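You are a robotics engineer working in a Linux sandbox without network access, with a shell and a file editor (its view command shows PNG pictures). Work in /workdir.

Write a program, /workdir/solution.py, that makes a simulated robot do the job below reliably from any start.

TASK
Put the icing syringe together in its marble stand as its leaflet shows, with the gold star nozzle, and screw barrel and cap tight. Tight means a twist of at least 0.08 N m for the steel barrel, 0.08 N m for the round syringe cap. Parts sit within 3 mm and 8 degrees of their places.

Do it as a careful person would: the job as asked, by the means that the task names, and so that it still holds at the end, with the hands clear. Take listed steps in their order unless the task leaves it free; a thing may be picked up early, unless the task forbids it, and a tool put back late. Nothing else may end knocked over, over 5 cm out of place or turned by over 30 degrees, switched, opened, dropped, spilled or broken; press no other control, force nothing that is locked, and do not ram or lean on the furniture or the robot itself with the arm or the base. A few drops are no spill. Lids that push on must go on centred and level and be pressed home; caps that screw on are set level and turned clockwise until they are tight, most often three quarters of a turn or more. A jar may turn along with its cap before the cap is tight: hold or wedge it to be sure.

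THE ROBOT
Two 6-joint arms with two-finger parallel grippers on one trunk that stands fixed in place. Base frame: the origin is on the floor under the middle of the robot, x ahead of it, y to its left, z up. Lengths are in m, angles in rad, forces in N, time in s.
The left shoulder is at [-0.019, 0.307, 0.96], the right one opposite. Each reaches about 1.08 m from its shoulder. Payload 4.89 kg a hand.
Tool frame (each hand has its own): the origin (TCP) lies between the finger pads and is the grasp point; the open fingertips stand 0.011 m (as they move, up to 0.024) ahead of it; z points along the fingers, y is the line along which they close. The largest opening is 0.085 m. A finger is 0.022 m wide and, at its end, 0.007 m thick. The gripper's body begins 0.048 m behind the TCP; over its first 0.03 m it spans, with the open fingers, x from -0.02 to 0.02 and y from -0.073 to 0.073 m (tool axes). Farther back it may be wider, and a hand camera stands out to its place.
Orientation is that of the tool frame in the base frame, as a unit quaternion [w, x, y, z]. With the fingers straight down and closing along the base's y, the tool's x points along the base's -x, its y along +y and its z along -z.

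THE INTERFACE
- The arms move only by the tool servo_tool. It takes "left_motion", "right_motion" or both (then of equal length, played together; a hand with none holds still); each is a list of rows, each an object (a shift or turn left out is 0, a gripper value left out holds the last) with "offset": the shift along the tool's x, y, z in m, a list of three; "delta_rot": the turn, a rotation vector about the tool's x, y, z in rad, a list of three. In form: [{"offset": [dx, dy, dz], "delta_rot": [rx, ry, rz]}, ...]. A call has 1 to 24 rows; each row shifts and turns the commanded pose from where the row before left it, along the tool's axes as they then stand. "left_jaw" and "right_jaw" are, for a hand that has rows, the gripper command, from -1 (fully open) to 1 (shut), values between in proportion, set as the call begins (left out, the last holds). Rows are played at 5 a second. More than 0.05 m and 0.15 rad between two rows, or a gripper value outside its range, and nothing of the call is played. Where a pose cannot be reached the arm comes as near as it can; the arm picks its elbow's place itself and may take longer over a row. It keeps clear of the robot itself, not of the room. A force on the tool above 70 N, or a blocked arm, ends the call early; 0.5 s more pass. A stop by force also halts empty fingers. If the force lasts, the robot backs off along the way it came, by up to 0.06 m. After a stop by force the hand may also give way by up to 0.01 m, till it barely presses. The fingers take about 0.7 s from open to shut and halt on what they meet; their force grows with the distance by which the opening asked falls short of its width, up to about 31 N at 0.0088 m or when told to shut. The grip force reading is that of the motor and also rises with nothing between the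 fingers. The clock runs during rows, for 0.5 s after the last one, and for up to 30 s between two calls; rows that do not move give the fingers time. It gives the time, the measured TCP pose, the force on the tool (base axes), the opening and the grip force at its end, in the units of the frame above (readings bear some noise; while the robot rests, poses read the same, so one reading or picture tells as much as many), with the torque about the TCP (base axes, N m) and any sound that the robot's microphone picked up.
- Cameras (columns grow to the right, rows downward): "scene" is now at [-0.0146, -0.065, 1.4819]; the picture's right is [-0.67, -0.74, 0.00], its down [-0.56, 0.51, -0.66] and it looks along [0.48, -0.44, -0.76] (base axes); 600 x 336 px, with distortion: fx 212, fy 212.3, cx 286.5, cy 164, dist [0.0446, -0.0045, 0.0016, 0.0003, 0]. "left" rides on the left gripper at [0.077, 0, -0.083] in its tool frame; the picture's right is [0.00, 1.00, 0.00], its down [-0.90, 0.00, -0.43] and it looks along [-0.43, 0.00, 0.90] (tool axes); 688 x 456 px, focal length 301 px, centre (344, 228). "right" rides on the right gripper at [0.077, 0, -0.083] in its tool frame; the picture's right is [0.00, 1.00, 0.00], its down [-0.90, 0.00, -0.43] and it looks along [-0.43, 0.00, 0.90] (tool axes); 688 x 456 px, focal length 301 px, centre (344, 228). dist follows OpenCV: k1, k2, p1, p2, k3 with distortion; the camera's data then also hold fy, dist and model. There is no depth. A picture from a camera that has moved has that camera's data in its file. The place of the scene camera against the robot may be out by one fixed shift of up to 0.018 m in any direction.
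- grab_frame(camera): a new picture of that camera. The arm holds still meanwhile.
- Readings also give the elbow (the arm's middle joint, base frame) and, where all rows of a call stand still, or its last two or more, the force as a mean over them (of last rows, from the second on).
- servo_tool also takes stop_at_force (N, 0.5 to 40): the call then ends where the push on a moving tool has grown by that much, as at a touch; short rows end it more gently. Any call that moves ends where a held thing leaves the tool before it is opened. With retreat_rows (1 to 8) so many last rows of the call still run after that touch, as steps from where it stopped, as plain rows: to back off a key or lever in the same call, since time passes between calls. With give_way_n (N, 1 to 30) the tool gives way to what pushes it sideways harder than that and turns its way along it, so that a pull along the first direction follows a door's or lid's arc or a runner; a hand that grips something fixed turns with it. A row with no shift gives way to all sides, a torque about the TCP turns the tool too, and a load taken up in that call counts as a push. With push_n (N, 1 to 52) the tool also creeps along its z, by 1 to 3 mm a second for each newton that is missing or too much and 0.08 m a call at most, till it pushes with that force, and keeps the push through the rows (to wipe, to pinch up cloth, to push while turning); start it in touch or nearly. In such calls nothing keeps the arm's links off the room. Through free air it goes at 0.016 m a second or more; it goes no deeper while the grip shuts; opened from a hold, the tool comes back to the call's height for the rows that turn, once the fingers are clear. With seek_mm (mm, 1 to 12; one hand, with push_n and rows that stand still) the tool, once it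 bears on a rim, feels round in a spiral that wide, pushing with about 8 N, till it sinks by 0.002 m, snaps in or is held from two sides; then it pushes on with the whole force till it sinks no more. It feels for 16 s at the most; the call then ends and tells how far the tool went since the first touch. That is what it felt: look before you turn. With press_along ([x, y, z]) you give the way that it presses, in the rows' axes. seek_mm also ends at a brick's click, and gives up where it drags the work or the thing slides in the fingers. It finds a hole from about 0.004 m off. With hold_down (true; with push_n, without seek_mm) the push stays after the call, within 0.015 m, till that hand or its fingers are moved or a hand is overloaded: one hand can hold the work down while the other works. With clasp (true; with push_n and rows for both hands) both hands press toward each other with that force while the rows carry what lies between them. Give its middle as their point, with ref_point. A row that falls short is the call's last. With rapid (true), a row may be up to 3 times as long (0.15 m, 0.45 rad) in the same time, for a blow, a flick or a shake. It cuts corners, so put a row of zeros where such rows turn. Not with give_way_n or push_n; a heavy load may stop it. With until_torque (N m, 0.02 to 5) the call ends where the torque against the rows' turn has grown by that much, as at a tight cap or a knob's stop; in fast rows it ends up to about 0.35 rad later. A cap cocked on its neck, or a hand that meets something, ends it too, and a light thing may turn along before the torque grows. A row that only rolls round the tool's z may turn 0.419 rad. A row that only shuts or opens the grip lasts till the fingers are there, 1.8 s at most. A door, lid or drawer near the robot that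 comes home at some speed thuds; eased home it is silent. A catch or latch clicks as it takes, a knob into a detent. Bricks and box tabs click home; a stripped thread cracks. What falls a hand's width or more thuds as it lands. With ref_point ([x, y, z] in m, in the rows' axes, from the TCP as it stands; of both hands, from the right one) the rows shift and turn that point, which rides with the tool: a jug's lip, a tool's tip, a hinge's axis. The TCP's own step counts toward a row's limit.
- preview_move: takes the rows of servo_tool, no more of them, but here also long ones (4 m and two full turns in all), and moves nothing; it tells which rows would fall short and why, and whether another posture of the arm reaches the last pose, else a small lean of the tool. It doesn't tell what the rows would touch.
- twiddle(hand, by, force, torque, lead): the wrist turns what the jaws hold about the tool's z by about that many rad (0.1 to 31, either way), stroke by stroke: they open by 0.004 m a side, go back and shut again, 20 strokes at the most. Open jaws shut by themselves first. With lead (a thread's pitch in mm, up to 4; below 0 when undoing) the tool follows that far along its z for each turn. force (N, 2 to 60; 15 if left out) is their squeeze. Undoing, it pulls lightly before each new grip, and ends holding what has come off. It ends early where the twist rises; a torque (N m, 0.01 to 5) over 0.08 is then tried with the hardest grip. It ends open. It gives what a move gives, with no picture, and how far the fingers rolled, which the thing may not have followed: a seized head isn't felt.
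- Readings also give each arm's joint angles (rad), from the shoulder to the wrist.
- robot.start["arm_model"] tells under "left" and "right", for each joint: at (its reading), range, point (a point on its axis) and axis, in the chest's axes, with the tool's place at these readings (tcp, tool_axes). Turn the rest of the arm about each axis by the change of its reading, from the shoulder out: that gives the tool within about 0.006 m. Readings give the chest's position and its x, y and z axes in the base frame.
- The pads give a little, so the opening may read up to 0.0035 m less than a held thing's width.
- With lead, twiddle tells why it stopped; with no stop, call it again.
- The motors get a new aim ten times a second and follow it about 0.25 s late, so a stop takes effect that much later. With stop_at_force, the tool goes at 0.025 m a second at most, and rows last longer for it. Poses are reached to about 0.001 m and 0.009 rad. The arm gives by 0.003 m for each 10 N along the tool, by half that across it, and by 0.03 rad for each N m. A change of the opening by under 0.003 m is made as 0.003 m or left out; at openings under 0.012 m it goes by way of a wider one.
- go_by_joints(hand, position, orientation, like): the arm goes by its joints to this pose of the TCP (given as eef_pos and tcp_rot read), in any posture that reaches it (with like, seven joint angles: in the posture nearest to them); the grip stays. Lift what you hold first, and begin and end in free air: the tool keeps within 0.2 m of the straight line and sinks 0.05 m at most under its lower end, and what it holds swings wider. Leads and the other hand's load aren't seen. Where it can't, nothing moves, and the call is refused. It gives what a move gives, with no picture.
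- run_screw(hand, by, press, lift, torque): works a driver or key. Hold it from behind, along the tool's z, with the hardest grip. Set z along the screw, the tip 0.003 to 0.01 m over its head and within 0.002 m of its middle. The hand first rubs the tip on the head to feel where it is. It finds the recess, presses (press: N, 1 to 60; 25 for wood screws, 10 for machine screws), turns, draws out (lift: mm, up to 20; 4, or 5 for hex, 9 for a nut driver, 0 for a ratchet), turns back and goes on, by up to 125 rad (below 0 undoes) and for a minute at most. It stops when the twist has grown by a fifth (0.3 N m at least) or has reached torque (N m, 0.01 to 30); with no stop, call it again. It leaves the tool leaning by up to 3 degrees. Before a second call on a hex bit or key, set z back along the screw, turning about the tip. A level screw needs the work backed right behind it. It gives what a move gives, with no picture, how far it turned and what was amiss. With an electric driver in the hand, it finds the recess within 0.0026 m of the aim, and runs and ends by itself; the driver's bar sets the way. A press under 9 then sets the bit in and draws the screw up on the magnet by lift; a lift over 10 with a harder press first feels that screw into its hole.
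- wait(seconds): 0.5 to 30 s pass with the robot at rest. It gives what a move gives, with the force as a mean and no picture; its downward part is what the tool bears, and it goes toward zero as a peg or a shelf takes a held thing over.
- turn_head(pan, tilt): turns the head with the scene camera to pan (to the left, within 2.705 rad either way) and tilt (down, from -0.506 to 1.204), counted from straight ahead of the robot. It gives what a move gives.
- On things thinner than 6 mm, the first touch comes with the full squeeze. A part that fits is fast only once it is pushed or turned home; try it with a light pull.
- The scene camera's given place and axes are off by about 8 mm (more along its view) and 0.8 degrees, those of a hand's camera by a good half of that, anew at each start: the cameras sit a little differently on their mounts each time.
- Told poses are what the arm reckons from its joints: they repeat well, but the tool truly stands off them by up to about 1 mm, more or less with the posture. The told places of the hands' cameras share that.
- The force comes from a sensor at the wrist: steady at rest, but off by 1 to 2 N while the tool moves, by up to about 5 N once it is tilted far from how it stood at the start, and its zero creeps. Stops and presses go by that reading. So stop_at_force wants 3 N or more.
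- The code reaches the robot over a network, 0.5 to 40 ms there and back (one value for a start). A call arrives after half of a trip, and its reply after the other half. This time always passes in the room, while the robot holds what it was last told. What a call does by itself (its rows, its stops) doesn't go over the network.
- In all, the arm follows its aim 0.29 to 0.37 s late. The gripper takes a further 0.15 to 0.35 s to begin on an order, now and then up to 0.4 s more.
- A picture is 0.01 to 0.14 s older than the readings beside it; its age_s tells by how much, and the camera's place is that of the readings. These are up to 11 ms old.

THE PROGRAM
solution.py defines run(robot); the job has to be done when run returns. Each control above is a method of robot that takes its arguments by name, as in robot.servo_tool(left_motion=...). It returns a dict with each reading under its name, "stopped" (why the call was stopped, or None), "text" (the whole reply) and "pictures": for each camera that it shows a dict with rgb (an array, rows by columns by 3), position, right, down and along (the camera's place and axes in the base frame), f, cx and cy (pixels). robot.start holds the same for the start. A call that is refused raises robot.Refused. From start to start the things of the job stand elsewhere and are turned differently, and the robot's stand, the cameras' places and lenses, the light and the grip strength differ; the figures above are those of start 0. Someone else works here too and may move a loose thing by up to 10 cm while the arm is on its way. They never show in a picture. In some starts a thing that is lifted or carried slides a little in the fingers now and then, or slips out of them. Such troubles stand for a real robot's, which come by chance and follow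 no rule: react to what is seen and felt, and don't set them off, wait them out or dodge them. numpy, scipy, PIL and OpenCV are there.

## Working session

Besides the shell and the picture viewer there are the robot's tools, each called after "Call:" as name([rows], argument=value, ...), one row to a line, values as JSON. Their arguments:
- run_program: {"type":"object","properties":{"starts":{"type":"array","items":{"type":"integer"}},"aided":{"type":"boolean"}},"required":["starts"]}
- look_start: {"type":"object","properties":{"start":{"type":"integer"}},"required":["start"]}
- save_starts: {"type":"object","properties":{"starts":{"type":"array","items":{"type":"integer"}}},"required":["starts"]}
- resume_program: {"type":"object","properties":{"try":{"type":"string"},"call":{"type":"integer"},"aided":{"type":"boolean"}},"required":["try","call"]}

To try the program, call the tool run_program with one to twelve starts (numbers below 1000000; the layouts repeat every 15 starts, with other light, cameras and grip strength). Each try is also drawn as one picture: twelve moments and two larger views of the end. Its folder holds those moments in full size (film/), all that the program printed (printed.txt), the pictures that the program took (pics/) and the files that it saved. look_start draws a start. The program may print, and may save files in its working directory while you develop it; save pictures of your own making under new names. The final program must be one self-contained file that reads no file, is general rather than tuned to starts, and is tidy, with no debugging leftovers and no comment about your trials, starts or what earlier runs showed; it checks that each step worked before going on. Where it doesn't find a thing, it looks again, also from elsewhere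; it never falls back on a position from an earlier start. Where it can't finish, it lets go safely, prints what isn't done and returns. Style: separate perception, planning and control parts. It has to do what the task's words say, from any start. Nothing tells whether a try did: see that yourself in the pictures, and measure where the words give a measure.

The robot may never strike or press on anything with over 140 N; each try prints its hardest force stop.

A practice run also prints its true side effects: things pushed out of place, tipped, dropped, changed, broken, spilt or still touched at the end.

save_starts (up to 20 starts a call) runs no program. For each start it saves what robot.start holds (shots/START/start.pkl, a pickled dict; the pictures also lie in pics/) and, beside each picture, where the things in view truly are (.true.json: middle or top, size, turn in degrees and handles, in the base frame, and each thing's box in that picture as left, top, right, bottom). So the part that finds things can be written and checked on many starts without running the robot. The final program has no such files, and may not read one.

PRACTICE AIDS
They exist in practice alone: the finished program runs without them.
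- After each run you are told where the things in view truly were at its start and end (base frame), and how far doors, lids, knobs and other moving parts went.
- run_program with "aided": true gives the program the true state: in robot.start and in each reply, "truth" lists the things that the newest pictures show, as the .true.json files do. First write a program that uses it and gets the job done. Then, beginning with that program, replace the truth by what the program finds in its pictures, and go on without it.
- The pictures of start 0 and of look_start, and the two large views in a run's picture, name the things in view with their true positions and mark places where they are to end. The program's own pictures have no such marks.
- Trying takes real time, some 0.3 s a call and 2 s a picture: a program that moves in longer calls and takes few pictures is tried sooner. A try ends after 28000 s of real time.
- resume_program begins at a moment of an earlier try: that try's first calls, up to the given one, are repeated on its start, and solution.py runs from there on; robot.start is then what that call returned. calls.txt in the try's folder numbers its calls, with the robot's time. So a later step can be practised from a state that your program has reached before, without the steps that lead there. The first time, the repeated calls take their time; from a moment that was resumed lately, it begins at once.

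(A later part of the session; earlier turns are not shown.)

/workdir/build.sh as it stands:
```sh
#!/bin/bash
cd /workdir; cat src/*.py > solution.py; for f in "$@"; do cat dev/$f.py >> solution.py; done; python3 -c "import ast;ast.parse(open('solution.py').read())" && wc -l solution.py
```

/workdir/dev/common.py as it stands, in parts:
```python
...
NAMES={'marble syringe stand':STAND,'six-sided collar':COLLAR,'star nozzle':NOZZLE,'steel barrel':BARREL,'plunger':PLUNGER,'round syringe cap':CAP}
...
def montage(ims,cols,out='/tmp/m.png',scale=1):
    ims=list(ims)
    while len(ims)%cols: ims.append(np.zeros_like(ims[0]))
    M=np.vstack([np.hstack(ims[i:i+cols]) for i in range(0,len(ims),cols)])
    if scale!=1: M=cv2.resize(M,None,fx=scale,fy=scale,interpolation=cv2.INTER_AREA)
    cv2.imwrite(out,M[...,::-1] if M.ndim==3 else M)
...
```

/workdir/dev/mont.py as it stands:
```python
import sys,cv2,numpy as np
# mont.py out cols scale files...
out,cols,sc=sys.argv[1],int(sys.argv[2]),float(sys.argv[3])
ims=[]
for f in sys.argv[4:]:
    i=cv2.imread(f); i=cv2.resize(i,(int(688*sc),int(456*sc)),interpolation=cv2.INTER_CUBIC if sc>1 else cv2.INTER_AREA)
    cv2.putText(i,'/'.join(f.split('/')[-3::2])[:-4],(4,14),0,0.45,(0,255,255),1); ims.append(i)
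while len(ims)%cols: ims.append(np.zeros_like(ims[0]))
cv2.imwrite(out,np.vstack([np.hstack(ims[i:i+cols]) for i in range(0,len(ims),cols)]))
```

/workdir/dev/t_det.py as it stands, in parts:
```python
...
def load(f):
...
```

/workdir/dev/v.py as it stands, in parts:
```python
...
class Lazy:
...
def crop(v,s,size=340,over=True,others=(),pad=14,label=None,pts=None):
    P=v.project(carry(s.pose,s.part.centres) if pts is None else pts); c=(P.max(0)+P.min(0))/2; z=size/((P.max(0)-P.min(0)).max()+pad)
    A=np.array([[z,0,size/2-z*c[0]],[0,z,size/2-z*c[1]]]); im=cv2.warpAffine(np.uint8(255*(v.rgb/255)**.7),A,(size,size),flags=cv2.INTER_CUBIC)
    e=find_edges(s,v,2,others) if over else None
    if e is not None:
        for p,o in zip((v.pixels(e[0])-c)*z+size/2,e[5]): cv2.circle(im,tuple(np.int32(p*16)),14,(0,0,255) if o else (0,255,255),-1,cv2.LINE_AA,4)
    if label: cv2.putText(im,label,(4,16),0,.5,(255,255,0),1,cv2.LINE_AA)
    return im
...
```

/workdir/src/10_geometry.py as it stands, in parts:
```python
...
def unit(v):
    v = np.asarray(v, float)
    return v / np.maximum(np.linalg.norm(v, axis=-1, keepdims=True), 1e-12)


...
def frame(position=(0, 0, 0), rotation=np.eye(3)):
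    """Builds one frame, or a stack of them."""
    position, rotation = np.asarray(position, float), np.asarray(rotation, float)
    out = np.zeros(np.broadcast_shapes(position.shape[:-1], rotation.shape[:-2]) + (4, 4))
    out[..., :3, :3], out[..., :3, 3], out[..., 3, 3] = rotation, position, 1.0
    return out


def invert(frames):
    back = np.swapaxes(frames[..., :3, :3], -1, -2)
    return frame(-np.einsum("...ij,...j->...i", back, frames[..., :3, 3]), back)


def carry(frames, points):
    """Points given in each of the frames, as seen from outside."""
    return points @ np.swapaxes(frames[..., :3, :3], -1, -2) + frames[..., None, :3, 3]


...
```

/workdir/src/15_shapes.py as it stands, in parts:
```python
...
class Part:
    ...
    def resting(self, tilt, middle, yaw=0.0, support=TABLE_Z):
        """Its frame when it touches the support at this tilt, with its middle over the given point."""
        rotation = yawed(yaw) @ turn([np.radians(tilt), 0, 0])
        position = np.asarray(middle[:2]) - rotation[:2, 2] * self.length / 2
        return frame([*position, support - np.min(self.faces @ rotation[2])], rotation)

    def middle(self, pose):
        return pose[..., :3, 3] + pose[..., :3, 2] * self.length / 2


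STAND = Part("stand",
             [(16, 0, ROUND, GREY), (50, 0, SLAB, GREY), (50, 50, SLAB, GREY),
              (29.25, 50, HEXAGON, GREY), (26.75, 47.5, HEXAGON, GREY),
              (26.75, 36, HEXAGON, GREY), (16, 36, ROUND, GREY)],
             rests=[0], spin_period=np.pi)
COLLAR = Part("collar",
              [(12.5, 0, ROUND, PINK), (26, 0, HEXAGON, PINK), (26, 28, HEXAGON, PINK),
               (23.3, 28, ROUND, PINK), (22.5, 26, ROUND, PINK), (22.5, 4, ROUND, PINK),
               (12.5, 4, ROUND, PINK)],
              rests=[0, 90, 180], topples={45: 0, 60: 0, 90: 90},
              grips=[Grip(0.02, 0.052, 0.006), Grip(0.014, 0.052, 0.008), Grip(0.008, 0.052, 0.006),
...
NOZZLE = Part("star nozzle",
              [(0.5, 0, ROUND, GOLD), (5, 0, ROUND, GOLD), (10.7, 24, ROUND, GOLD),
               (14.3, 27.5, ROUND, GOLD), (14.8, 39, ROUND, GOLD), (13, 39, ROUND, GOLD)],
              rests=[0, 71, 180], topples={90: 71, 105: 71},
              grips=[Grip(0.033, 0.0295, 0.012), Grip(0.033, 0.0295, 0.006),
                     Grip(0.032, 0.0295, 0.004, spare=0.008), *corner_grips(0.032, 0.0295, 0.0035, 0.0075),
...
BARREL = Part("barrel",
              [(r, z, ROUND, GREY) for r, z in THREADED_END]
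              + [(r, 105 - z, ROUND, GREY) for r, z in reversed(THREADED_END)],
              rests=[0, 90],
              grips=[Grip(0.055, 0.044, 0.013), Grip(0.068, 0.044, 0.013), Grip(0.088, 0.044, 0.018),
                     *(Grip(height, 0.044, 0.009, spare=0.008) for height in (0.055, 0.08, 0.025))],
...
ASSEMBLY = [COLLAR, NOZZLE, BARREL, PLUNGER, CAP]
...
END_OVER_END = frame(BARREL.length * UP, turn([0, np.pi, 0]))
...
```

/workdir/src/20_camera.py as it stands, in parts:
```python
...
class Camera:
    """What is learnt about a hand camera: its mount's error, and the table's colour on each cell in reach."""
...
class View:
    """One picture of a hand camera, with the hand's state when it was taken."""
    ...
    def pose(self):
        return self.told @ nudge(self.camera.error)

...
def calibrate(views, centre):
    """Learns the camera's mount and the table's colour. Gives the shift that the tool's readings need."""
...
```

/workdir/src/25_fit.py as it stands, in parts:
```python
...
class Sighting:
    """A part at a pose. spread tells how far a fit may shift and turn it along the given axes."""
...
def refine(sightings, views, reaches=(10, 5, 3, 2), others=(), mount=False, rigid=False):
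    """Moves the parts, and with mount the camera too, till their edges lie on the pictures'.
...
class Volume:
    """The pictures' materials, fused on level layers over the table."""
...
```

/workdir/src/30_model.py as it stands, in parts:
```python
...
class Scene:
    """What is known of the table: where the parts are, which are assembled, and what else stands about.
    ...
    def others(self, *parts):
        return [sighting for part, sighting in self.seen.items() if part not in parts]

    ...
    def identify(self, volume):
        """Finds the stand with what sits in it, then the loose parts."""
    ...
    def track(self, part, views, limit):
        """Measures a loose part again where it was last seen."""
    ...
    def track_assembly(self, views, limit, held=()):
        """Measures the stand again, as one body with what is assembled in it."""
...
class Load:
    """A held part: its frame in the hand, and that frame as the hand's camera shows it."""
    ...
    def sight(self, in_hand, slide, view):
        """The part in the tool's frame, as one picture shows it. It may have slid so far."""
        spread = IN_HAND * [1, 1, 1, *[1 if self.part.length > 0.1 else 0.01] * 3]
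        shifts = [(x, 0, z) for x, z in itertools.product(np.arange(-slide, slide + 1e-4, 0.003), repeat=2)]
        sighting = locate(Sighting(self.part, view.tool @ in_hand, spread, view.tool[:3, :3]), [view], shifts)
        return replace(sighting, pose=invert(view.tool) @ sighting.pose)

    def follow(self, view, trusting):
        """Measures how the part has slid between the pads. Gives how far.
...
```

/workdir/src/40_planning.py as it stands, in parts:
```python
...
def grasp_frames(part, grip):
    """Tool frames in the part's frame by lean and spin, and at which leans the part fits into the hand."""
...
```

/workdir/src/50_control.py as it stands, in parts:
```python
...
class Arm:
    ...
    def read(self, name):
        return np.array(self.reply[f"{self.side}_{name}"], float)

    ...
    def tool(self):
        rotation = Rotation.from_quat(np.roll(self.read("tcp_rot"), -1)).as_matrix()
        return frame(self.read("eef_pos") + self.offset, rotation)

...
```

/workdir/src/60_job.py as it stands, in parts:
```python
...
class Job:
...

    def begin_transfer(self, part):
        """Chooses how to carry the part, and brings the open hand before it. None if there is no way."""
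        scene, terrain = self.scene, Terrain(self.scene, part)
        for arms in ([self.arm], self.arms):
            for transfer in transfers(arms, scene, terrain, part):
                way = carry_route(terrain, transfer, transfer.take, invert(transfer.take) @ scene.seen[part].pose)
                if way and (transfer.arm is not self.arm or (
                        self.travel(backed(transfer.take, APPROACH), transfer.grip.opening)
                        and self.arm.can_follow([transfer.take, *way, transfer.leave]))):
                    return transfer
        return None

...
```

```bash
cd /workdir; P=runs/028_start104/pics; python3 dev/mont.py /tmp/m.png 4 0.5 $P/{099_right,104_right,110_right,145_right,150_right,198_left,203_left,205_left,214_left,217_left,219_left,223_left,227_left,234_left,238_left,242_left}.png; awk '$1>=160 && $1<=219' runs/028_start104/calls.txt | awk '{printf "%s@%s:%s ", $1,$2,substr($4,1,4)}'
```

```text
160@292.4:grab 161@293.3:prev 162@297.2:serv 163@297.2:grab 164@298.3:prev 165@303.9:serv 166@307.6:serv 167@307.6:prev 168@307.6:grab 169@312.0:serv 170@312.0:grab 171@314.2:serv 172@314.3:grab 173@320.0:serv 174@320.0:grab 175@321.9:serv 176@324.0:serv 177@325.5:serv 178@326.8:serv 179@327.3:prev 180@330.0:serv 181@330.0:prev 182@330.0:grab 183@331.1:serv 184@335.4:serv 185@335.4:grab 186@337.9:serv 187@337.9:grab 188@343.9:serv 189@347.5:serv 190@347.6:grab 191@349.5:serv 192@351.1:serv 193@352.2:serv 194@352.2:grab 195@354.4:serv 196@356.0:serv 197@373.3:serv 198@374.3:serv 199@375.4:serv 200@375.4:grab 201@382.6:serv 202@384.5:serv 203@385.6:serv 204@385.6:grab 205@392.2:serv 206@395.1:serv 207@395.1:grab 208@396.9:serv 209@399.0:serv 210@400.5:serv 211@401.8:serv 212@403.3:serv 213@406.6:serv 214@406.8:prev 215@409.1:serv 216@409.1:prev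 217@414.6:serv 218@417.3:serv 219@417.3:grab 
```

View /tmp/m.png

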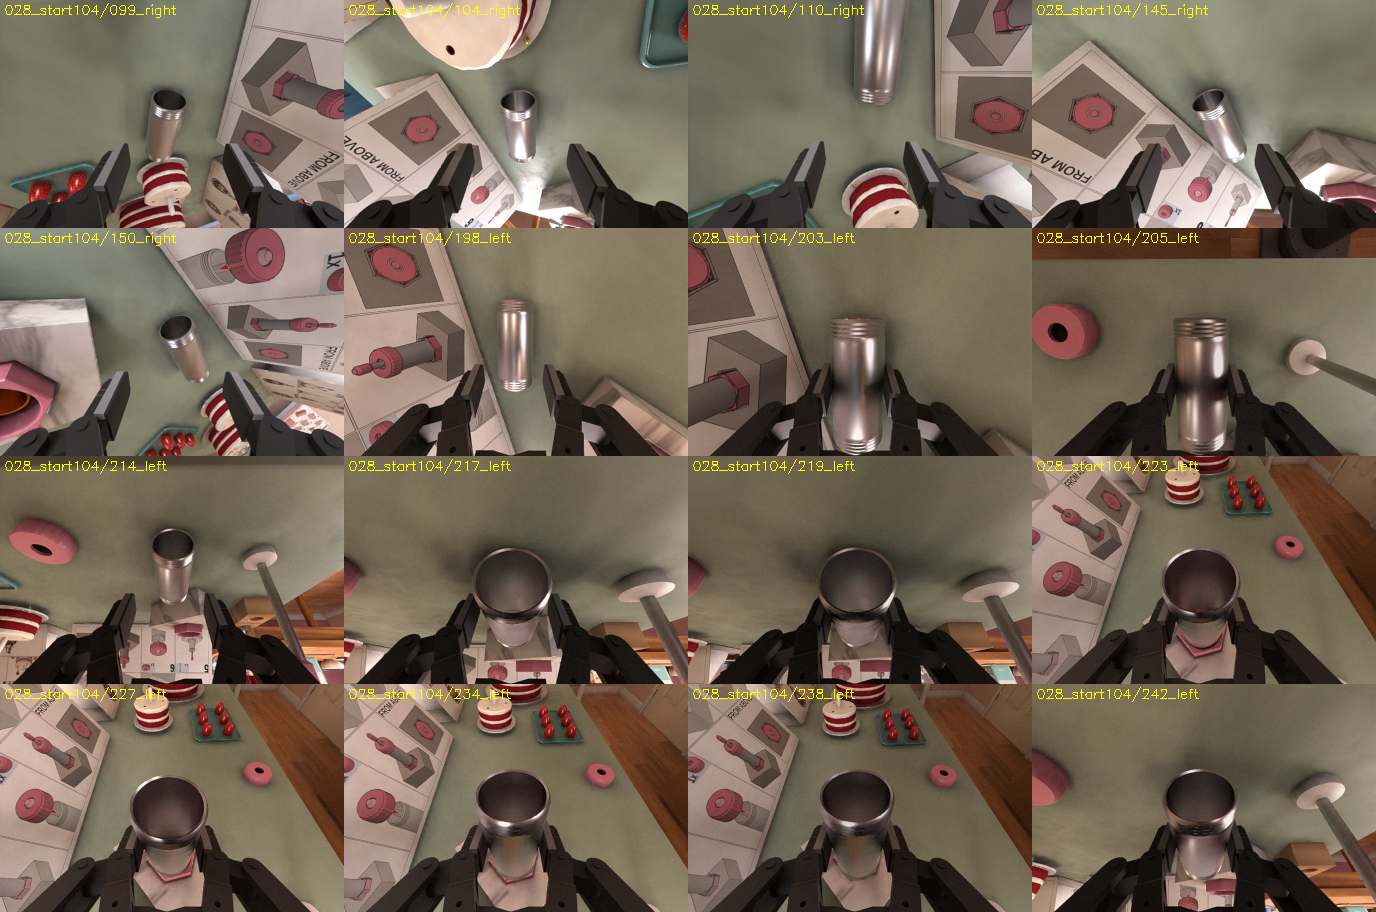

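```bash
cd /workdir; cat > solution.py <<'E'
import numpy as np
def run(robot):
    s=robot.start
    r=robot.grab_frame(camera='left')
    for k in ('left_eef_pos','left_tcp_rot','left_wrist_force','left_moment','left_finger_gap','stopped'): print(k,s.get(k))
    for t in r['truth']:
        if any(w in t['name'] for w in ('barrel','collar','star')): print(t)
E
```

```text
(no output)
```

Call:
resume_program(try="028_start104", call=192, aided=true)

```text
start 104: the program ran to its end; ended at 351 s after 1 calls; force stops 0; side effects: syringe barrel is still touched; picture: runs/030_start104/film.png
truly, at the start (base frame, m): marble syringe stand middle [0.763, 0.063, 0.765], turned -4.0 degrees; six-sided collar middle [0.541, 0.054, 0.754], turned -113.0 degrees; star nozzle middle [0.66, -0.096, 0.759], turned -178.0 degrees; plunger middle [0.593, 0.0, 0.809], turned -30.0 degrees; steel barrel middle [0.967, -0.068, 0.762], turned -60.0 degrees; round syringe cap middle [0.747, -0.193, 0.749], turned 83.0 degrees; plain nozzle middle [0.704, 0.194, 0.767], turned -45.0 degrees; nozzle block middle [0.682, 0.173, 0.758], turned -45.0 degrees; hulled strawberry middle [0.874, -0.287, 0.761], turned -45.0 degrees; hulled strawberry middle [0.912, -0.325, 0.761], turned 25.0 degrees; hulled strawberry middle [0.916, -0.245, 0.761], turned 165.0 degrees; hulled strawberry middle [0.95, -0.363, 0.761], turned 95.0 degrees; strawberry plate middle [0.933, -0.304, 0.744], turned -45.0 degrees; hulled strawberry middle [0.955, -0.283, 0.761], turned -125.0 degrees; hulled strawberry middle [0.993, -0.321, 0.761], turned -55.0 degrees
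truly, at the end (base frame, m): marble syringe stand middle [0.763, 0.063, 0.765], turned -4.0 degrees; six-sided collar middle [0.762, 0.063, 0.79], turned -124.0 degrees; plunger middle [0.593, 0.0, 0.809], turned -30.0 degrees; steel barrel middle [0.761, 0.066, 0.856], turned 142.0 degrees; round syringe cap middle [0.747, -0.193, 0.749], turned 83.0 degrees; plain nozzle middle [0.704, 0.194, 0.767], turned -45.0 degrees; nozzle block middle [0.682, 0.173, 0.758], turned -45.0 degrees; icing syringe leaflet middle [1.029, 0.153, 0.873], turned -45.0 degrees; hulled strawberry middle [0.916, -0.245, 0.761], turned 165.0 degrees; hulled strawberry middle [0.874, -0.287, 0.761], turned -45.0 degrees; small red velvet cake middle [1.064, -0.187, 0.787], turned -45.0 degrees; hulled strawberry middle [0.955, -0.283, 0.761], turned -125.0 degrees; strawberry plate middle [0.933, -0.304, 0.744], turned -45.0 degrees; hulled strawberry middle [0.912, -0.325, 0.761], turned 25.0 degrees
left_eef_pos [0.7549, 0.0721, 0.8627]
left_tcp_rot [0.202, 0.791, -0.352, 0.457]
left_wrist_force [-1.3, -2.0, 0.1]
left_moment [0.06, -0.26, 0.28]
left_finger_gap 0.0432
stopped stopped in row 5 (left hand): the force on the tool changed by as much as was asked; the commanded pose now lies on the row's line, as far along as the tool got
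{'name': 'six-sided collar', 'centre': [0.762, 0.063, 0.79], 'size': [0.06, 0.052, 0.028], 'yaw': -124.0, 'tilt': 0, 'foot_top_z': [0.776, 0.804]}
{'name': 'star nozzle', 'centre': [0.762, 0.062, 0.772], 'size': [0.03, 0.03, 0.039], 'yaw': 179.0, 'tilt': 0, 'foot_top_z': [0.752, 0.791]}
{'name': 'steel barrel', 'centre': [0.761, 0.066, 0.856], 'size': [0.044, 0.044, 0.105], 'yaw': 142.0, 'tilt': 1, 'foot_top_z': [0.803, 0.909]}
```

Call:
resume_program(try="028_start104", call=186, aided=true)

```text
start 104: the program ran to its end; ended at 338 s after 1 calls; force stops 0; side effects: syringe barrel is still touched; picture: runs/031_start104/film.png
truly, at the start (base frame, m): marble syringe stand middle [0.763, 0.063, 0.765], turned -4.0 degrees; six-sided collar middle [0.541, 0.054, 0.754], turned -113.0 degrees; star nozzle middle [0.66, -0.096, 0.759], turned -178.0 degrees; plunger middle [0.593, 0.0, 0.809], turned -30.0 degrees; steel barrel middle [0.967, -0.068, 0.762], turned -60.0 degrees; round syringe cap middle [0.747, -0.193, 0.749], turned 83.0 degrees; plain nozzle middle [0.704, 0.194, 0.767], turned -45.0 degrees; nozzle block middle [0.682, 0.173, 0.758], turned -45.0 degrees; hulled strawberry middle [0.874, -0.287, 0.761], turned -45.0 degrees; hulled strawberry middle [0.912, -0.325, 0.761], turned 25.0 degrees; hulled strawberry middle [0.916, -0.245, 0.761], turned 165.0 degrees; hulled strawberry middle [0.95, -0.363, 0.761], turned 95.0 degrees; strawberry plate middle [0.933, -0.304, 0.744], turned -45.0 degrees; hulled strawberry middle [0.955, -0.283, 0.761], turned -125.0 degrees; hulled strawberry middle [0.993, -0.321, 0.761], turned -55.0 degrees
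truly, at the end (base frame, m): marble syringe stand middle [0.763, 0.063, 0.765], turned -4.0 degrees; six-sided collar middle [0.762, 0.063, 0.79], turned -124.0 degrees; plunger middle [0.593, 0.0, 0.809], turned -30.0 degrees; steel barrel middle [0.675, -0.068, 0.762], turned 135.0 degrees; round syringe cap middle [0.747, -0.193, 0.749], turned 83.0 degrees; nozzle block middle [0.682, 0.173, 0.758], turned -45.0 degrees; hulled strawberry middle [0.874, -0.287, 0.761], turned -45.0 degrees; hulled strawberry middle [0.916, -0.245, 0.761], turned 165.0 degrees; hulled strawberry middle [0.912, -0.325, 0.761], turned 25.0 degrees; strawberry plate middle [0.933, -0.304, 0.744], turned -45.0 degrees; hulled strawberry middle [0.955, -0.283, 0.761], turned -125.0 degrees; hulled strawberry middle [0.95, -0.363, 0.761], turned 95.0 degrees; hulled strawberry middle [0.993, -0.321, 0.761], turned -55.0 degrees; small red velvet cake middle [1.064, -0.187, 0.787], turned -45.0 degrees; icing syringe leaflet middle [1.029, 0.153, 0.873], turned -45.0 degrees
left_eef_pos [0.6708, -0.0722, 0.7702]
left_tcp_rot [0.238, -0.372, 0.891, 0.102]
left_wrist_force [-0.2, 0.1, 0.5]
left_moment [-0.01, 0.0, 0.04]
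left_finger_gap 0.0432
stopped None
{'name': 'six-sided collar', 'centre': [0.762, 0.063, 0.79], 'size': [0.06, 0.052, 0.028], 'yaw': -124.0, 'tilt': 0, 'foot_top_z': [0.776, 0.804]}
{'name': 'star nozzle', 'centre': [0.762, 0.062, 0.771], 'size': [0.03, 0.03, 0.039], 'yaw': 179.0, 'tilt': 0, 'foot_top_z': [0.752, 0.791]}
{'name': 'steel barrel', 'centre': [0.675, -0.068, 0.762], 'size': [0.044, 0.044, 0.105], 'yaw': 135.0, 'tilt': 90, 'foot_top_z': [0.737, 0.787]}
```

Call:
resume_program(try="028_start104", call=189, aided=true)

```text
start 104: the program ran to its end; ended at 348 s after 1 calls; force stops 0; side effects: syringe barrel is still touched; picture: runs/032_start104/film.png
truly, at the start (base frame, m): marble syringe stand middle [0.763, 0.063, 0.765], turned -4.0 degrees; six-sided collar middle [0.541, 0.054, 0.754], turned -113.0 degrees; star nozzle middle [0.66, -0.096, 0.759], turned -178.0 degrees; plunger middle [0.593, 0.0, 0.809], turned -30.0 degrees; steel barrel middle [0.967, -0.068, 0.762], turned -60.0 degrees; round syringe cap middle [0.747, -0.193, 0.749], turned 83.0 degrees; plain nozzle middle [0.704, 0.194, 0.767], turned -45.0 degrees; nozzle block middle [0.682, 0.173, 0.758], turned -45.0 degrees; hulled strawberry middle [0.874, -0.287, 0.761], turned -45.0 degrees; hulled strawberry middle [0.912, -0.325, 0.761], turned 25.0 degrees; hulled strawberry middle [0.916, -0.245, 0.761], turned 165.0 degrees; hulled strawberry middle [0.95, -0.363, 0.761], turned 95.0 degrees; strawberry plate middle [0.933, -0.304, 0.744], turned -45.0 degrees; hulled strawberry middle [0.955, -0.283, 0.761], turned -125.0 degrees; hulled strawberry middle [0.993, -0.321, 0.761], turned -55.0 degrees
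truly, at the end (base frame, m): marble syringe stand middle [0.763, 0.063, 0.765], turned -4.0 degrees; six-sided collar middle [0.762, 0.063, 0.79], turned -124.0 degrees; plunger middle [0.593, 0.0, 0.809], turned -30.0 degrees; steel barrel middle [0.762, 0.064, 0.868], turned 142.0 degrees; round syringe cap middle [0.747, -0.193, 0.749], turned 83.0 degrees; plain nozzle middle [0.704, 0.194, 0.767], turned -45.0 degrees; nozzle block middle [0.682, 0.173, 0.758], turned -45.0 degrees; icing syringe leaflet middle [1.029, 0.153, 0.873], turned -45.0 degrees; hulled strawberry middle [0.916, -0.245, 0.761], turned 165.0 degrees; hulled strawberry middle [0.874, -0.287, 0.761], turned -45.0 degrees; small red velvet cake middle [1.064, -0.187, 0.787], turned -45.0 degrees; hulled strawberry middle [0.955, -0.283, 0.761], turned -125.0 degrees; strawberry plate middle [0.933, -0.304, 0.744], turned -45.0 degrees; hulled strawberry middle [0.912, -0.325, 0.761], turned 25.0 degrees
left_eef_pos [0.756, 0.07, 0.8741]
left_tcp_rot [0.205, 0.792, -0.35, 0.457]
left_wrist_force [-1.8, -1.7, -0.9]
left_moment [0.1, -0.2, 0.29]
left_finger_gap 0.0432
stopped None
{'name': 'six-sided collar', 'centre': [0.762, 0.063, 0.79], 'size': [0.06, 0.052, 0.028], 'yaw': -124.0, 'tilt': 0, 'foot_top_z': [0.776, 0.804]}
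{'name': 'steel barrel', 'centre': [0.762, 0.064, 0.868], 'size': [0.044, 0.044, 0.105], 'yaw': 142.0, 'tilt': 0, 'foot_top_z': [0.815, 0.92]}
```

```bash
cd /workdir; ./build.sh
```

```text
1988 solution.py
```

```bash
cd /workdir; cat dev/common.py | head -30; cat src/25_fit.py
```

```text
import pickle,glob,time,sys,os
for _f in sorted(glob.glob('/workdir/src/*.py')): exec(compile(open(_f).read(),_f,'exec'))
NAMES={'marble syringe stand':STAND,'six-sided collar':COLLAR,'star nozzle':NOZZLE,'steel barrel':BARREL,'plunger':PLUNGER,'round syringe cap':CAP}
def true_pose(t):
    p=NAMES[t['name']]; y=np.radians(t['yaw'])
    if t['tilt']<20: return shifted(frame(t['centre'],yawed(y)),[0,0,-p.length/2])
    return p.resting(p.rests[1],np.array(t['centre']),y+np.pi/2)
def datasets(): return sorted(glob.glob('/workdir/runs/009_start*/data.pkl')+glob.glob('/workdir/runs/010_start*/data.pkl'))
def montage(ims,cols,out='/tmp/m.png',scale=1):
    ims=list(ims)
    while len(ims)%cols: ims.append(np.zeros_like(ims[0]))
    M=np.vstack([np.hstack(ims[i:i+cols]) for i in range(0,len(ims),cols)])
    if scale!=1: M=cv2.resize(M,None,fx=scale,fy=scale,interpolation=cv2.INTER_AREA)
    cv2.imwrite(out,M[...,::-1] if M.ndim==3 else M)
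def calibrate_by_features(V):
    F=Features(V); V[0].camera.error=F.mount_error(); return F.points()
def asfield(c): return c if c is None or c.ndim==3 else np.float32(np.broadcast_to(c,(100,100,2)))


RESTING = np.array([0.02, 0.02, 1e-5, 1e-4, 1e-4, 0.5])
LOOSE = np.array([0.01, 0.01, 0.01, 0.2, 0.2, 0.2])
SEATED = np.array([0.002, 0.002, 0.003, 1e-4, 1e-4, 0.05])
ACROSS_SIGHT = np.array([0.005, 0.005, 1e-5, 1e-4, 1e-4, 1e-4])
IN_HAND = np.array([0.004, 0.001, 0.004, 0.003, 0.01, 0.003])


@dataclass(eq=False)
class Sighting:
    """A part at a pose. spread tells how far a fit may shift and turn it along the given axes."""
    part: Part
    pose: np.ndarray
    spread: np.ndarray = field(default_factory=lambda: RESTING)
    axes: np.ndarray = field(default_factory=lambda: np.eye(3))
    score: float = 0.0

    @property
    def middle(self):
        return self.part.middle(self.pose)

    @property
    def tilt(self):
        return np.arccos(np.clip(self.pose[2, 2], -1, 1))

    def share_inside(self, other):
        """How much of the part lies well inside the other's hull."""
        points = carry(invert(other.pose) @ self.pose, self.part.centres)
        depths = -np.max(points @ other.part.hull[:, :3].T + other.part.hull[:, 3], 1)
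        return np.average(depths > 0.003, weights=self.part.areas)

    def is_possible(self, others):
        """Not in the table, nor in another part, unless it has dropped into the stand's socket."""
        over_socket = any(other.part is STAND and np.linalg.norm((self.middle - other.middle)[:2]) < 0.02
                          for other in others) and self.middle[2] > TABLE_Z + STAND.length
        return carry(self.pose, self.part.centres)[:, 2].min() > TABLE_Z - 0.004 and (over_socket or not any(
            max(self.share_inside(other), other.share_inside(self)) > 0.1 for other in others))

    def faces_toward(self, view):
        """The faces that are turned to the camera, in the camera's frame, and which they are."""
        local = invert(view.pose) @ self.pose
        front = np.sum((invert(local)[:3, 3] - self.part.centres) * self.part.normals, 1) > 0
        return carry(local, self.part.faces[front]), front


def first_hits(rays, faces):
    """For each ray, the multiple of it at which it first meets one of the faces."""
    if not len(faces):
        return np.full(len(rays), np.inf)
    walls = np.cross(faces, np.roll(faces, -1, 1))
    inside = (np.float32(rays) @ np.float32(walls.transpose(1, 2, 0)) <= 0).all(0)
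    ray, face = np.nonzero(inside)
    normals = face_normals(faces)
    hits = np.full(len(rays), np.inf)
    np.minimum.at(hits, ray, np.sum(normals * faces[:, 0], 1)[face] / np.sum(rays[ray] * normals[face], 1))
    return hits


def unhidden(points, view, sighting, others):
    """Which of the sighting's points, given in the camera's frame, the picture can show."""
    seen = (points[:, 2] > 0.03) & (sample(view.clear, view.pixels(points)[None])[0] > 0.99)
    eye = view.pose[:3, 3]
    sight = unit(sighting.middle - eye)
    for other in [sighting] + [other for other in others if other.part is not sighting.part]:
        room = other.part.radius + other.part.length / 2 + sighting.part.radius + sighting.part.length / 2
        if np.linalg.norm(np.cross(other.middle - eye, sight)) < room:
            seen[seen] = first_hits(points[seen], other.faces_toward(view)[0]) > 0.994
    return seen


def find_edges(sighting, view, reach, others):
    """Looks up to reach pixels to both sides of the part's edges for their match in the picture.

    Returns points on the edges in the camera's frame, the edges' normals in the picture, how far
    along those the matches lie, how clear they are and which edges belong to the outline.
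    """
    part = sighting.part
    faces, front = sighting.faces_toward(view)
    facing = front[part.sides]
    chosen = np.flatnonzero((facing[:, 0] != facing[:, 1]) | (part.creases & facing[:, 0]))
    ends = carry(invert(view.pose) @ sighting.pose, part.edges[chosen])
    seen = unhidden(ends.mean(1), view, sighting, others)
    if not seen.any():
        return None
    chosen, ends = chosen[seen], ends[seen]
    points, stretch = ends.mean(1), np.diff(view.pixels(ends), axis=1)[:, 0]
    pixels, along = view.pixels(points), unit(stretch)
    normals = along[:, ::-1] * [1, -1]
    ahead, behind = (np.isfinite(first_hits(view.rays(pixels + way * normals), faces)) for way in (0.7, -0.7))
    normals[ahead & ~behind] *= -1
    outline = ahead != behind

    steps = np.arange(-reach - 2, reach + 2.1, 0.5)
    line = pixels[:, None] + steps[:, None] * normals[:, None]
    shades = sum(sample(view.shades, line + way * along[:, None]) for way in (-1.5, 0, 1.5)) / 3
    slope = shades[:, 5:-3] - shades[:, 3:-5]
    grey = slope.mean(-1, keepdims=True)
    strength = np.sqrt(grey[..., 0] ** 2 + 2 * np.sum((slope - grey) ** 2, -1))
    material = part.materials[part.sides[chosen, np.argmax(facing[chosen], 1)]]
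    likeness = sample(view.materials, line)[np.arange(len(line)), :, material]
    border = np.where(outline[:, None], 0.1 + likeness[:, :-8] * (1 - likeness[:, 8:]), 1)
    peaks = np.zeros_like(strength, bool)
    peaks[:, 1:-1] = (strength[:, 1:-1] >= strength[:, :-2]) & (strength[:, 1:-1] > strength[:, 2:])
    merit = peaks * np.sqrt(strength) * border * np.exp(-0.5 * (steps[4:-4] / reach) ** 2)
    merit *= sample(view.clear, line[:, 4:-4]) > 0.99
    rows, best = np.arange(len(line)), np.clip(merit.argmax(1), 1, merit.shape[1] - 2)
    before, peak, after = (strength[rows, best + way] for way in (-1, 0, 1))
    offsets = steps[4:-4][best] + np.clip(0.25 * (after - before) / (2 * peak - before - after + 1e-9), -0.3, 0.3)
    clarity = ramp(peak, 0.012, 0.05) * (merit[rows, best] > 0)
    lengths = np.minimum(np.linalg.norm(stretch, axis=1), 16)
    lengths *= outline | (part.breadths[chosen] * view.focal / points[:, 2] > 3)  # finer ones blur together
    return points, normals, offsets, clarity, lengths, outline


def refine(sightings, views, reaches=(10, 5, 3, 2), others=(), mount=False, rigid=False):
    """Moves the parts, and with mount the camera too, till their edges lie on the pictures'.

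    With rigid, all the parts move as the first one does.
    """
    leaders = [0 if rigid else number for number in range(len(sightings))]
    spread = np.concatenate([sighting.spread for sighting in sightings]
                            + [MOUNT_SPREAD / 2 if mount else np.full(6, 1e-9)])
    moved = np.zeros(len(spread))
    for reach in reaches:
        pivots = [frame(sighting.middle, sighting.axes) for sighting in sightings]
        slopes, misses, weights = [np.zeros((0, len(spread)))], [[]], [[]]
        for (number, sighting), view in itertools.product(zip(leaders, sightings), views):
            edges = find_edges(sighting, view, reach, [*others, *sightings])
            if edges is None:
                continue
            points, normals, offsets, clarity, lengths, outline = edges
            pull = np.column_stack([normals, -np.sum(normals * points[:, :2], 1) / points[:, 2]])
            pull *= view.focal / points[:, 2:]
            pivot = invert(view.pose) @ pivots[number]
            axes, lever = pivot[:3, :3], points - pivot[:3, 3]
            slope = np.zeros((len(points), len(spread)))
            slope[:, 6 * number:6 * number + 6] = np.hstack([pull @ axes, np.cross(lever, pull) @ axes])
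            slope[:, -6:] = -np.hstack([pull, np.cross(points, pull)])
            slopes.append(slope * spread)
            misses.append(offsets)
            weights.append(clarity * lengths / 8 * np.where(outline, 1, 0.7 if reach <= 3 else 0.1))
        slopes, misses, weights = map(np.concatenate, (slopes, misses, weights))
        change = np.zeros(len(spread))
        for tolerance in reach * np.array([1, 0.5, 0.3, 0.3]):
            weighted = slopes.T * weights / (1 + ((misses - slopes @ change) / tolerance) ** 2)
            change = np.linalg.solve(weighted @ slopes + np.eye(len(spread)), weighted @ misses - moved)
        moved += change
        *changes, mount_change = (change * spread).reshape(-1, 6)
        for number, sighting in zip(leaders, sightings):
            sighting.pose = pivots[number] @ nudge(changes[number]) @ invert(pivots[number]) @ sighting.pose
        views[0].camera.error = views[0].camera.error + mount_change


def agreement(sighting, views, others=()):
    """From 0 to 1: how well the pictures bear out the part's edges and colours. None if unseen."""
    part, sums = sighting.part, np.zeros((6, 2))
    for view in views:
        edges = find_edges(sighting, view, 3, others)
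        if edges is None:
            continue
        _, _, offsets, clarity, lengths, outline = edges
        matched = clarity * ramp(np.abs(offsets), 1.8, 0.8)
        sums[0] += [matched @ (lengths * outline), lengths @ outline]
        sums[1] += [matched @ lengths, lengths.sum()]
        faces, front = sighting.faces_toward(view)
        points = faces.mean(1)
        areas = -np.sum(face_normals(faces) * points, 1) * part.areas[front] / points[:, 2] ** 3
        areas *= unhidden(points, view, sighting, others)
        materials = part.materials[front]
        likeness = sample(view.materials, view.pixels(points)[None])[0, np.arange(len(points)), materials]
        np.add.at(sums, 2 + materials, np.column_stack([likeness * areas, areas]))
    if sums[1, 1] < 60:
        return None
    shares = sums[:, 0] / np.maximum(sums[:, 1], 1e-9)
    return shares[:2].mean() * np.sqrt(shares[2:][sums[2:, 1] > 0].min(initial=1))


def likeliest(sightings):
    return max(filter(None, sightings), key=lambda sighting: sighting.score, default=None)


def locate(sighting, views, shifts, others=()):
    """The best of the fits that start from the sighting, shifted along its axes in each way."""
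    fits = [replace(sighting, pose=shifted(sighting.pose, sighting.axes @ shift)) for shift in shifts]
    for fit in fits:
        refine([fit], views, (6, 4, 3, 2), others)
        fit.score = agreement(fit, views, others) or 0.0
    return max(fits, key=lambda fit: fit.score - 8 * np.linalg.norm(fit.middle - sighting.middle))


class Volume:
    """The pictures' materials, fused on level layers over the table."""
    LAYER = 0.008
    LEVELS = TABLE_Z + LAYER * np.arange(26)

    def __init__(self, views, grid):
        self.views, self.grid = views, grid
        masked = [view.materials * view.clear[..., None] for view in views]
        shares, counts = [], []
        for height in self.LEVELS:
            count = sum(view.flatten(view.clear, grid, height) for view in views)
            total = sum(view.flatten(image, grid, height) for view, image in zip(views, masked))
            shares.append(np.moveaxis(total, -1, 0) / (count + 0.2))
            counts.append(count)
        self.shares, self.counts = np.array(shares), np.array(counts)

    def template(self, part, faces, pose):
        """Cells, materials and weights: for the part's colours on it, and against the same ones round it."""
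        centres, normals = carry(pose, part.centres[faces]), part.normals[faces] @ pose[:3, :3].T
        outer = np.sum(part.normals[faces, :2] * part.centres[faces, :2], 1) > -1e-4
        outer &= np.abs(normals[:, 2]) < 0.8
        points = np.concatenate([centres - 0.002 * normals, (centres + 0.012 * unit(normals * [1, 1, 0]))[outer]])
        cells = np.round(points / [self.grid.step, self.grid.step, self.LAYER]).astype(int)
        weights = [1 / len(faces)] * len(faces) + [-1 / outer.sum()] * outer.sum()
        return zip(cells, part.materials[np.append(faces, faces[outer])], weights)

    def candidates(self, part, tilt, support, floor):
        """The poses in which the part, resting at this tilt, would best explain the colours over the floor."""
        random = np.random.default_rng(0)
        groups = [np.flatnonzero(part.materials == material) for material in np.unique(part.materials)]
        faces = np.concatenate([random.choice(group, 40, p=part.areas[group] / part.areas[group].sum())
                                for group in groups])
        period = 2 * np.pi if tilt % 180 else part.spin_period
        yaws = np.arange(0, period + 0.01, np.radians(10))
        margin = 20
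        size = self.grid.size - 2 * margin
        scores = np.zeros((len(yaws), size, size), np.float32)
        sharp = self.shares ** 3 * (self.LEVELS[:, None, None, None] >= floor)
        for score, yaw in zip(scores, yaws):
            pose = part.resting(tilt, np.zeros(2), yaw, support - TABLE_Z)
            for (i, j, layer), material, weight in self.template(part, faces, pose):
                score += weight * sharp[min(layer, len(sharp) - 1), material, margin + i:, margin + j:][:size, :size]
        best = scores.max(0)
        peaks = np.argwhere((best == ndimage.maximum_filter(best, 7)) & (best > max(0.5 * best.max(), 0.12)))
        return [part.resting(tilt, self.grid.points[margin + i, margin + j], yaws[scores[:, i, j].argmax()], support)
                for i, j in sorted(peaks, key=lambda cell: -best[tuple(cell)])[:4]]
```

```bash
cd /workdir; cat > dev/t_104.py <<'E'
import json
exec(open('/workdir/dev/v.py').read().split("if __name__")[0])
from PIL import Image
np.set_printoptions(precision=1,suppress=True,linewidth=200)
r=unit([0,1,0]); a=unit([-0.43,0,0.90]); 
d=pickle.load(open('/workdir/runs/029_start104/views.pkl','rb')); v=d['views'][20]
M=invert(v['tool'])@View(v['pic'],Camera(),v['tool'],0.08).told
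cam=Camera()
def V(n,gap=.085):
    b='/workdir/runs/028_start104/pics/%03d_left'%n; p=json.load(open(b+'.json')); p['rgb']=np.array(Image.open(b+'.png').convert('RGB'))
    told=frame(p['position'],np.column_stack([unit(p[k]) for k in('right','down','along')]))
    return View(p,cam,told@invert(M),gap)
S=[V(n) for n in (158,161,165,168,171,174,177,181)]
sc=Scene(np.array([.72,-.02])); sc.done=[COLLAR,NOZZLE]
calibrate(S,sc.centre); sc.identify(Volume(S,sc.grid)); refine(sc.others(),S,(3,2,2),mount=True)
C=[V(186,.07),V(190,.07)]; refine(sc.others(),S+C,(3,2,2),mount=True)
for s in sc.others(): print(s.part.name,s.middle*1000)
g=V(219,.0432); h=V(223,.0432)
tp=BARREL.resting(90,np.array([.675,-.068]),np.radians(135+90))
if tp[:3,2]@g.tool[:3,2]>0: tp=tp@END_OVER_END
sc.seen[BARREL]=Sighting(BARREL,tp); sc.track(BARREL,[V(214,.06)],.01); s=sc.track(BARREL,[V(217,.06)],.01); print('barrel',s.middle*1000)
print('tool',g.tool[:3,3]*1000,'in hand',(invert(g.tool)@s.pose)[:3,3]*1000)
print('true',carry(invert(g.tool),np.array([[.675,-.068,.762]]))*1000,carry(invert(h.tool),np.array([[.762,.064,.868]]))*1000)
best=min(((np.linalg.norm((invert(f)-invert(g.tool)@s.pose)[:3,2])+30*np.linalg.norm((invert(f)-invert(g.tool)@s.pose)[:3,3]),i,f) for i,gr in enumerate(BARREL.grips) for f in grasp_frames(BARREL,gr)[0].reshape(-1,4,4)),key=lambda x:x[0]); print(best[:2])
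planned=invert(best[2]); planned=invert(g.tool)@s.pose
L=Load(s,BARREL.grips[best[1]],planned,g); print('in hand',BARREL.middle(L.in_hand)*1000,'shown',L.shown.middle*1000,L.shown.score)
sh=L.sight(L.shown.pose,.009,h); print('shown2',sh.middle*1000,sh.score,np.degrees(Rotation.from_matrix(sh.pose[:3,:3]@L.shown.pose[:3,:3].T).as_rotvec()))
old=Sighting(BARREL,g.tool@L.shown.pose)
print('slide',L.follow(h,False)*1000,BARREL.middle(L.in_hand)*1000,'world',BARREL.middle(h.tool@L.in_hand)*1000)
b=sc.seen[COLLAR].middle; sc.track_assembly([h],.005,[Sighting(BARREL,h.tool@L.in_hand)]); print('assembly shift',(sc.seen[COLLAR].middle-b)*1000)
montage([crop(g,old,600),crop(h,Sighting(BARREL,h.tool@sh.pose),600),crop(h,sc.seen[COLLAR],600,others=[Sighting(BARREL,h.tool@L.in_hand),sc.seen[STAND]],pad=60)],3)
E
python3 dev/t_104.py
```

```text
stand [764.   63.5 765. ]
collar [763.   63.7 790. ]
star nozzle [762.9  62.8 771.5]
barrel [936.   25.1 761.9]
plunger [593.9   0.5 809. ]
cap [ 747.9 -192.7  749.5]Traceback (most recent call last):
  File "/workdir/dev/t_104.py", line 21, in <module>
    sc.seen[BARREL]=Sighting(BARREL,tp); sc.track(BARREL,[V(214,.06)],.01); s=sc.track(BARREL,[V(217,.06)],.01); print('barrel',s.middle*1000)
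                                         ~~~~~~~~^^^^^^^^^^^^^^^^^^^^^^^^^
  File "/workdir/src/30_model.py", line 117, in track
    raise Mishap(f"the {part.name} is no longer where it was")
Mishap: the barrel is no longer where it was
```

View /tmp/m.png

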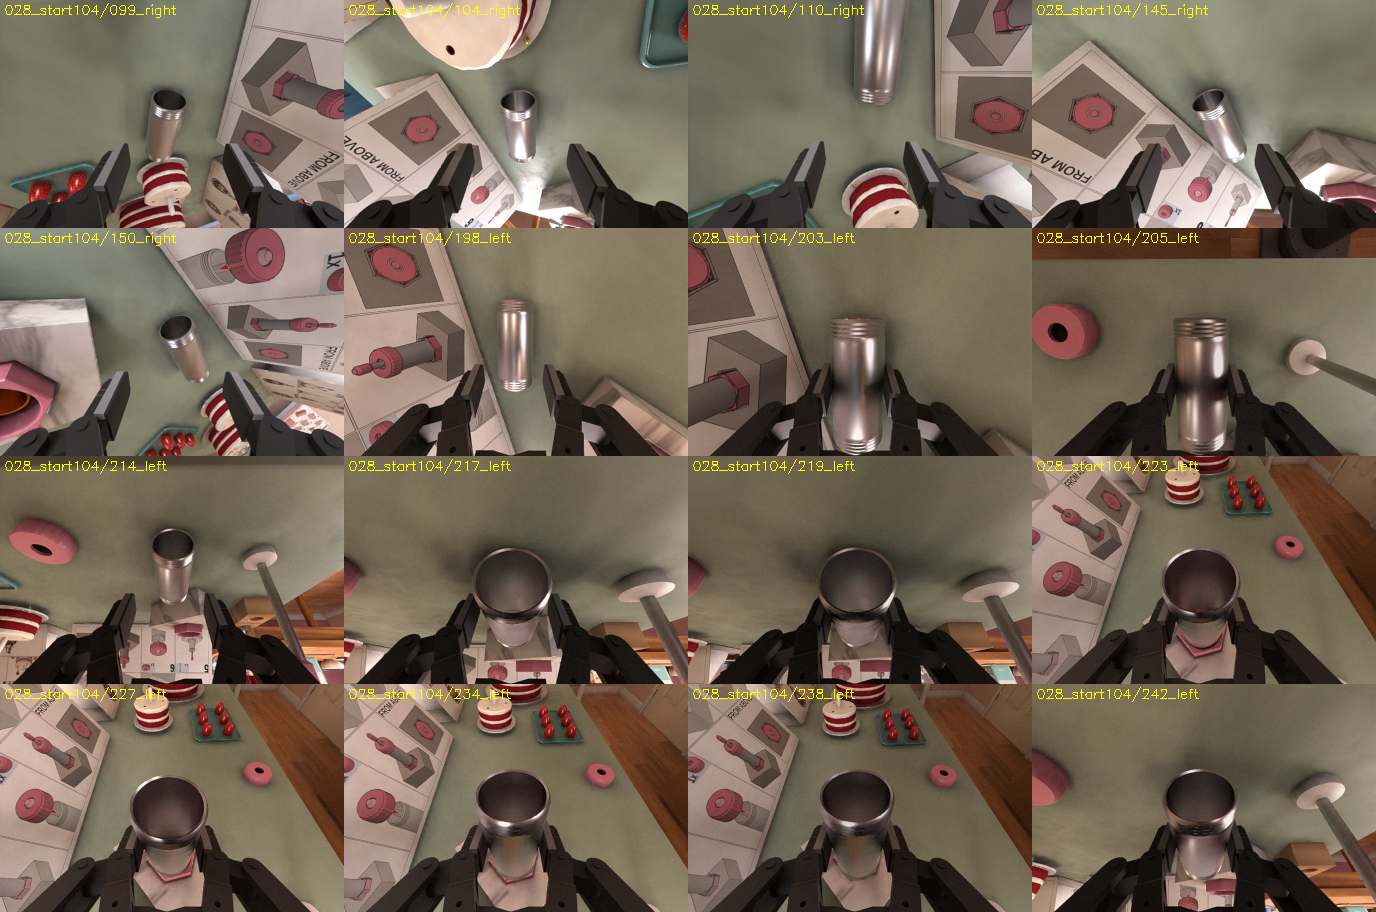

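```bash
cd /workdir; sed -i 's/np.radians(135+90))/np.arctan2(g.tool[1,2],g.tool[0,2])+np.pi\/2)/' dev/t_104.py; python3 dev/t_104.py | tail -9
```

```text
cap [ 747.9 -192.7  749.5]
barrel [676.9 -67.7 761.9]
tool [672.  -72.1 770.9] in hand [-46.6  -1.5  37.3]
true [[ 0.1  0.7 10.2]] [[-1.4  1.4 10.6]]
(np.float64(0.08275861948308638), 0)
in hand [-1.2 -0.2 11.1] shown [-0.7 -0.2 10.3] 0.6833035296840436
shown2 [-0.9  0.2 10.1] 0.6391133992532221 [-0.2 -0.3 -0.4]
slide 0.4891396480575623 [-1.2 -0.2 11.1] world [763.5  64.7 867.9]
assembly shift [-1.2  3.  -0. ]
```

View /tmp/m.png

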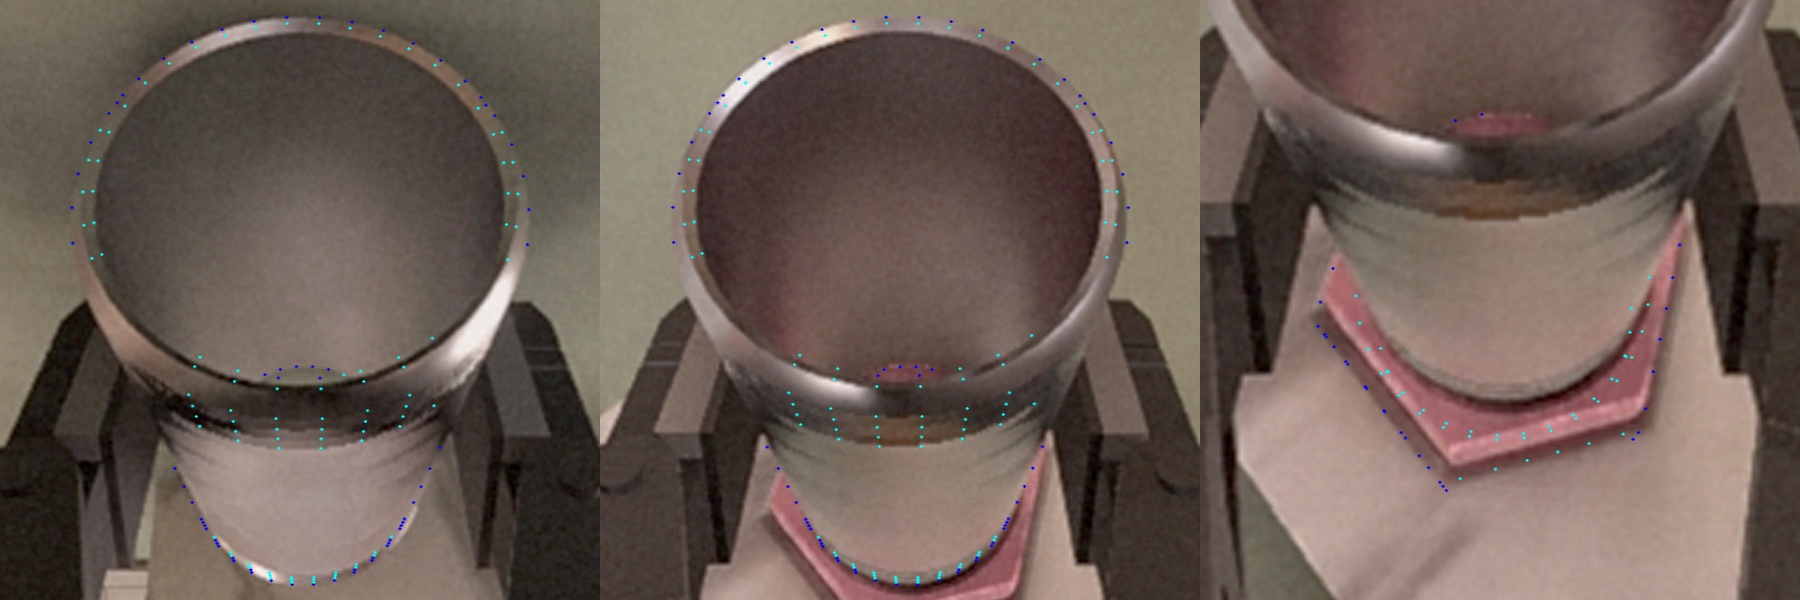

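```bash
cd /workdir; cat > dev/t_hover.py <<'E'
exec(open('/workdir/dev/v.py').read().split("if __name__")[0])
np.set_printoptions(precision=1,suppress=True,linewidth=200)
K,N=int(sys.argv[1]),int(sys.argv[2]); out=[]
P={p.name:p for p in ASSEMBLY}
files=sorted(f for f in glob.glob('/workdir/runs/0[12]*/views.pkl') if f.split('/')[-2]>='016')
for f in files[K::N]:
    L=Lazy(f)
    for i,r in enumerate(L.raw):
        if not r['tag'].startswith('transfer ') or L.raw[i-1]['tag']==r['tag']: continue
        part=P[r['tag'][9:]]; T={NAMES[t['name']]:t for t in r['truth']}
        if part not in T or np.linalg.norm((np.array(T[part]['centre'])-T[STAND]['centre'])[:2])>.012 or T[part]['tilt']>5: continue
        try: v=L[i]
        except Exception as e: continue
        done=ASSEMBLY[:ASSEMBLY.index(part)]
        if any(p not in v.seen for p in [STAND,*done]): continue
        out.append(dict(run=f.split('/')[-2],i=i,part=part.name,raw=r,err=v.camera.error,col=v.camera.table_colour))
pickle.dump(out,open('/tmp/hover%d.pkl'%K,'wb')); print(len(out))
E
(python3 dev/t_hover.py 0 2 & python3 dev/t_hover.py 1 2; wait) 2>&1 | tail; ls -la /tmp/hover*.pkl
```

```text
130
140
-rw-r--r-- 1 agent agent 141361400 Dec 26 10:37 /tmp/hover0.pkl
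-rw-r--r-- 1 agent agent 131121544 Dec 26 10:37 /tmp/hover1.pkl
```

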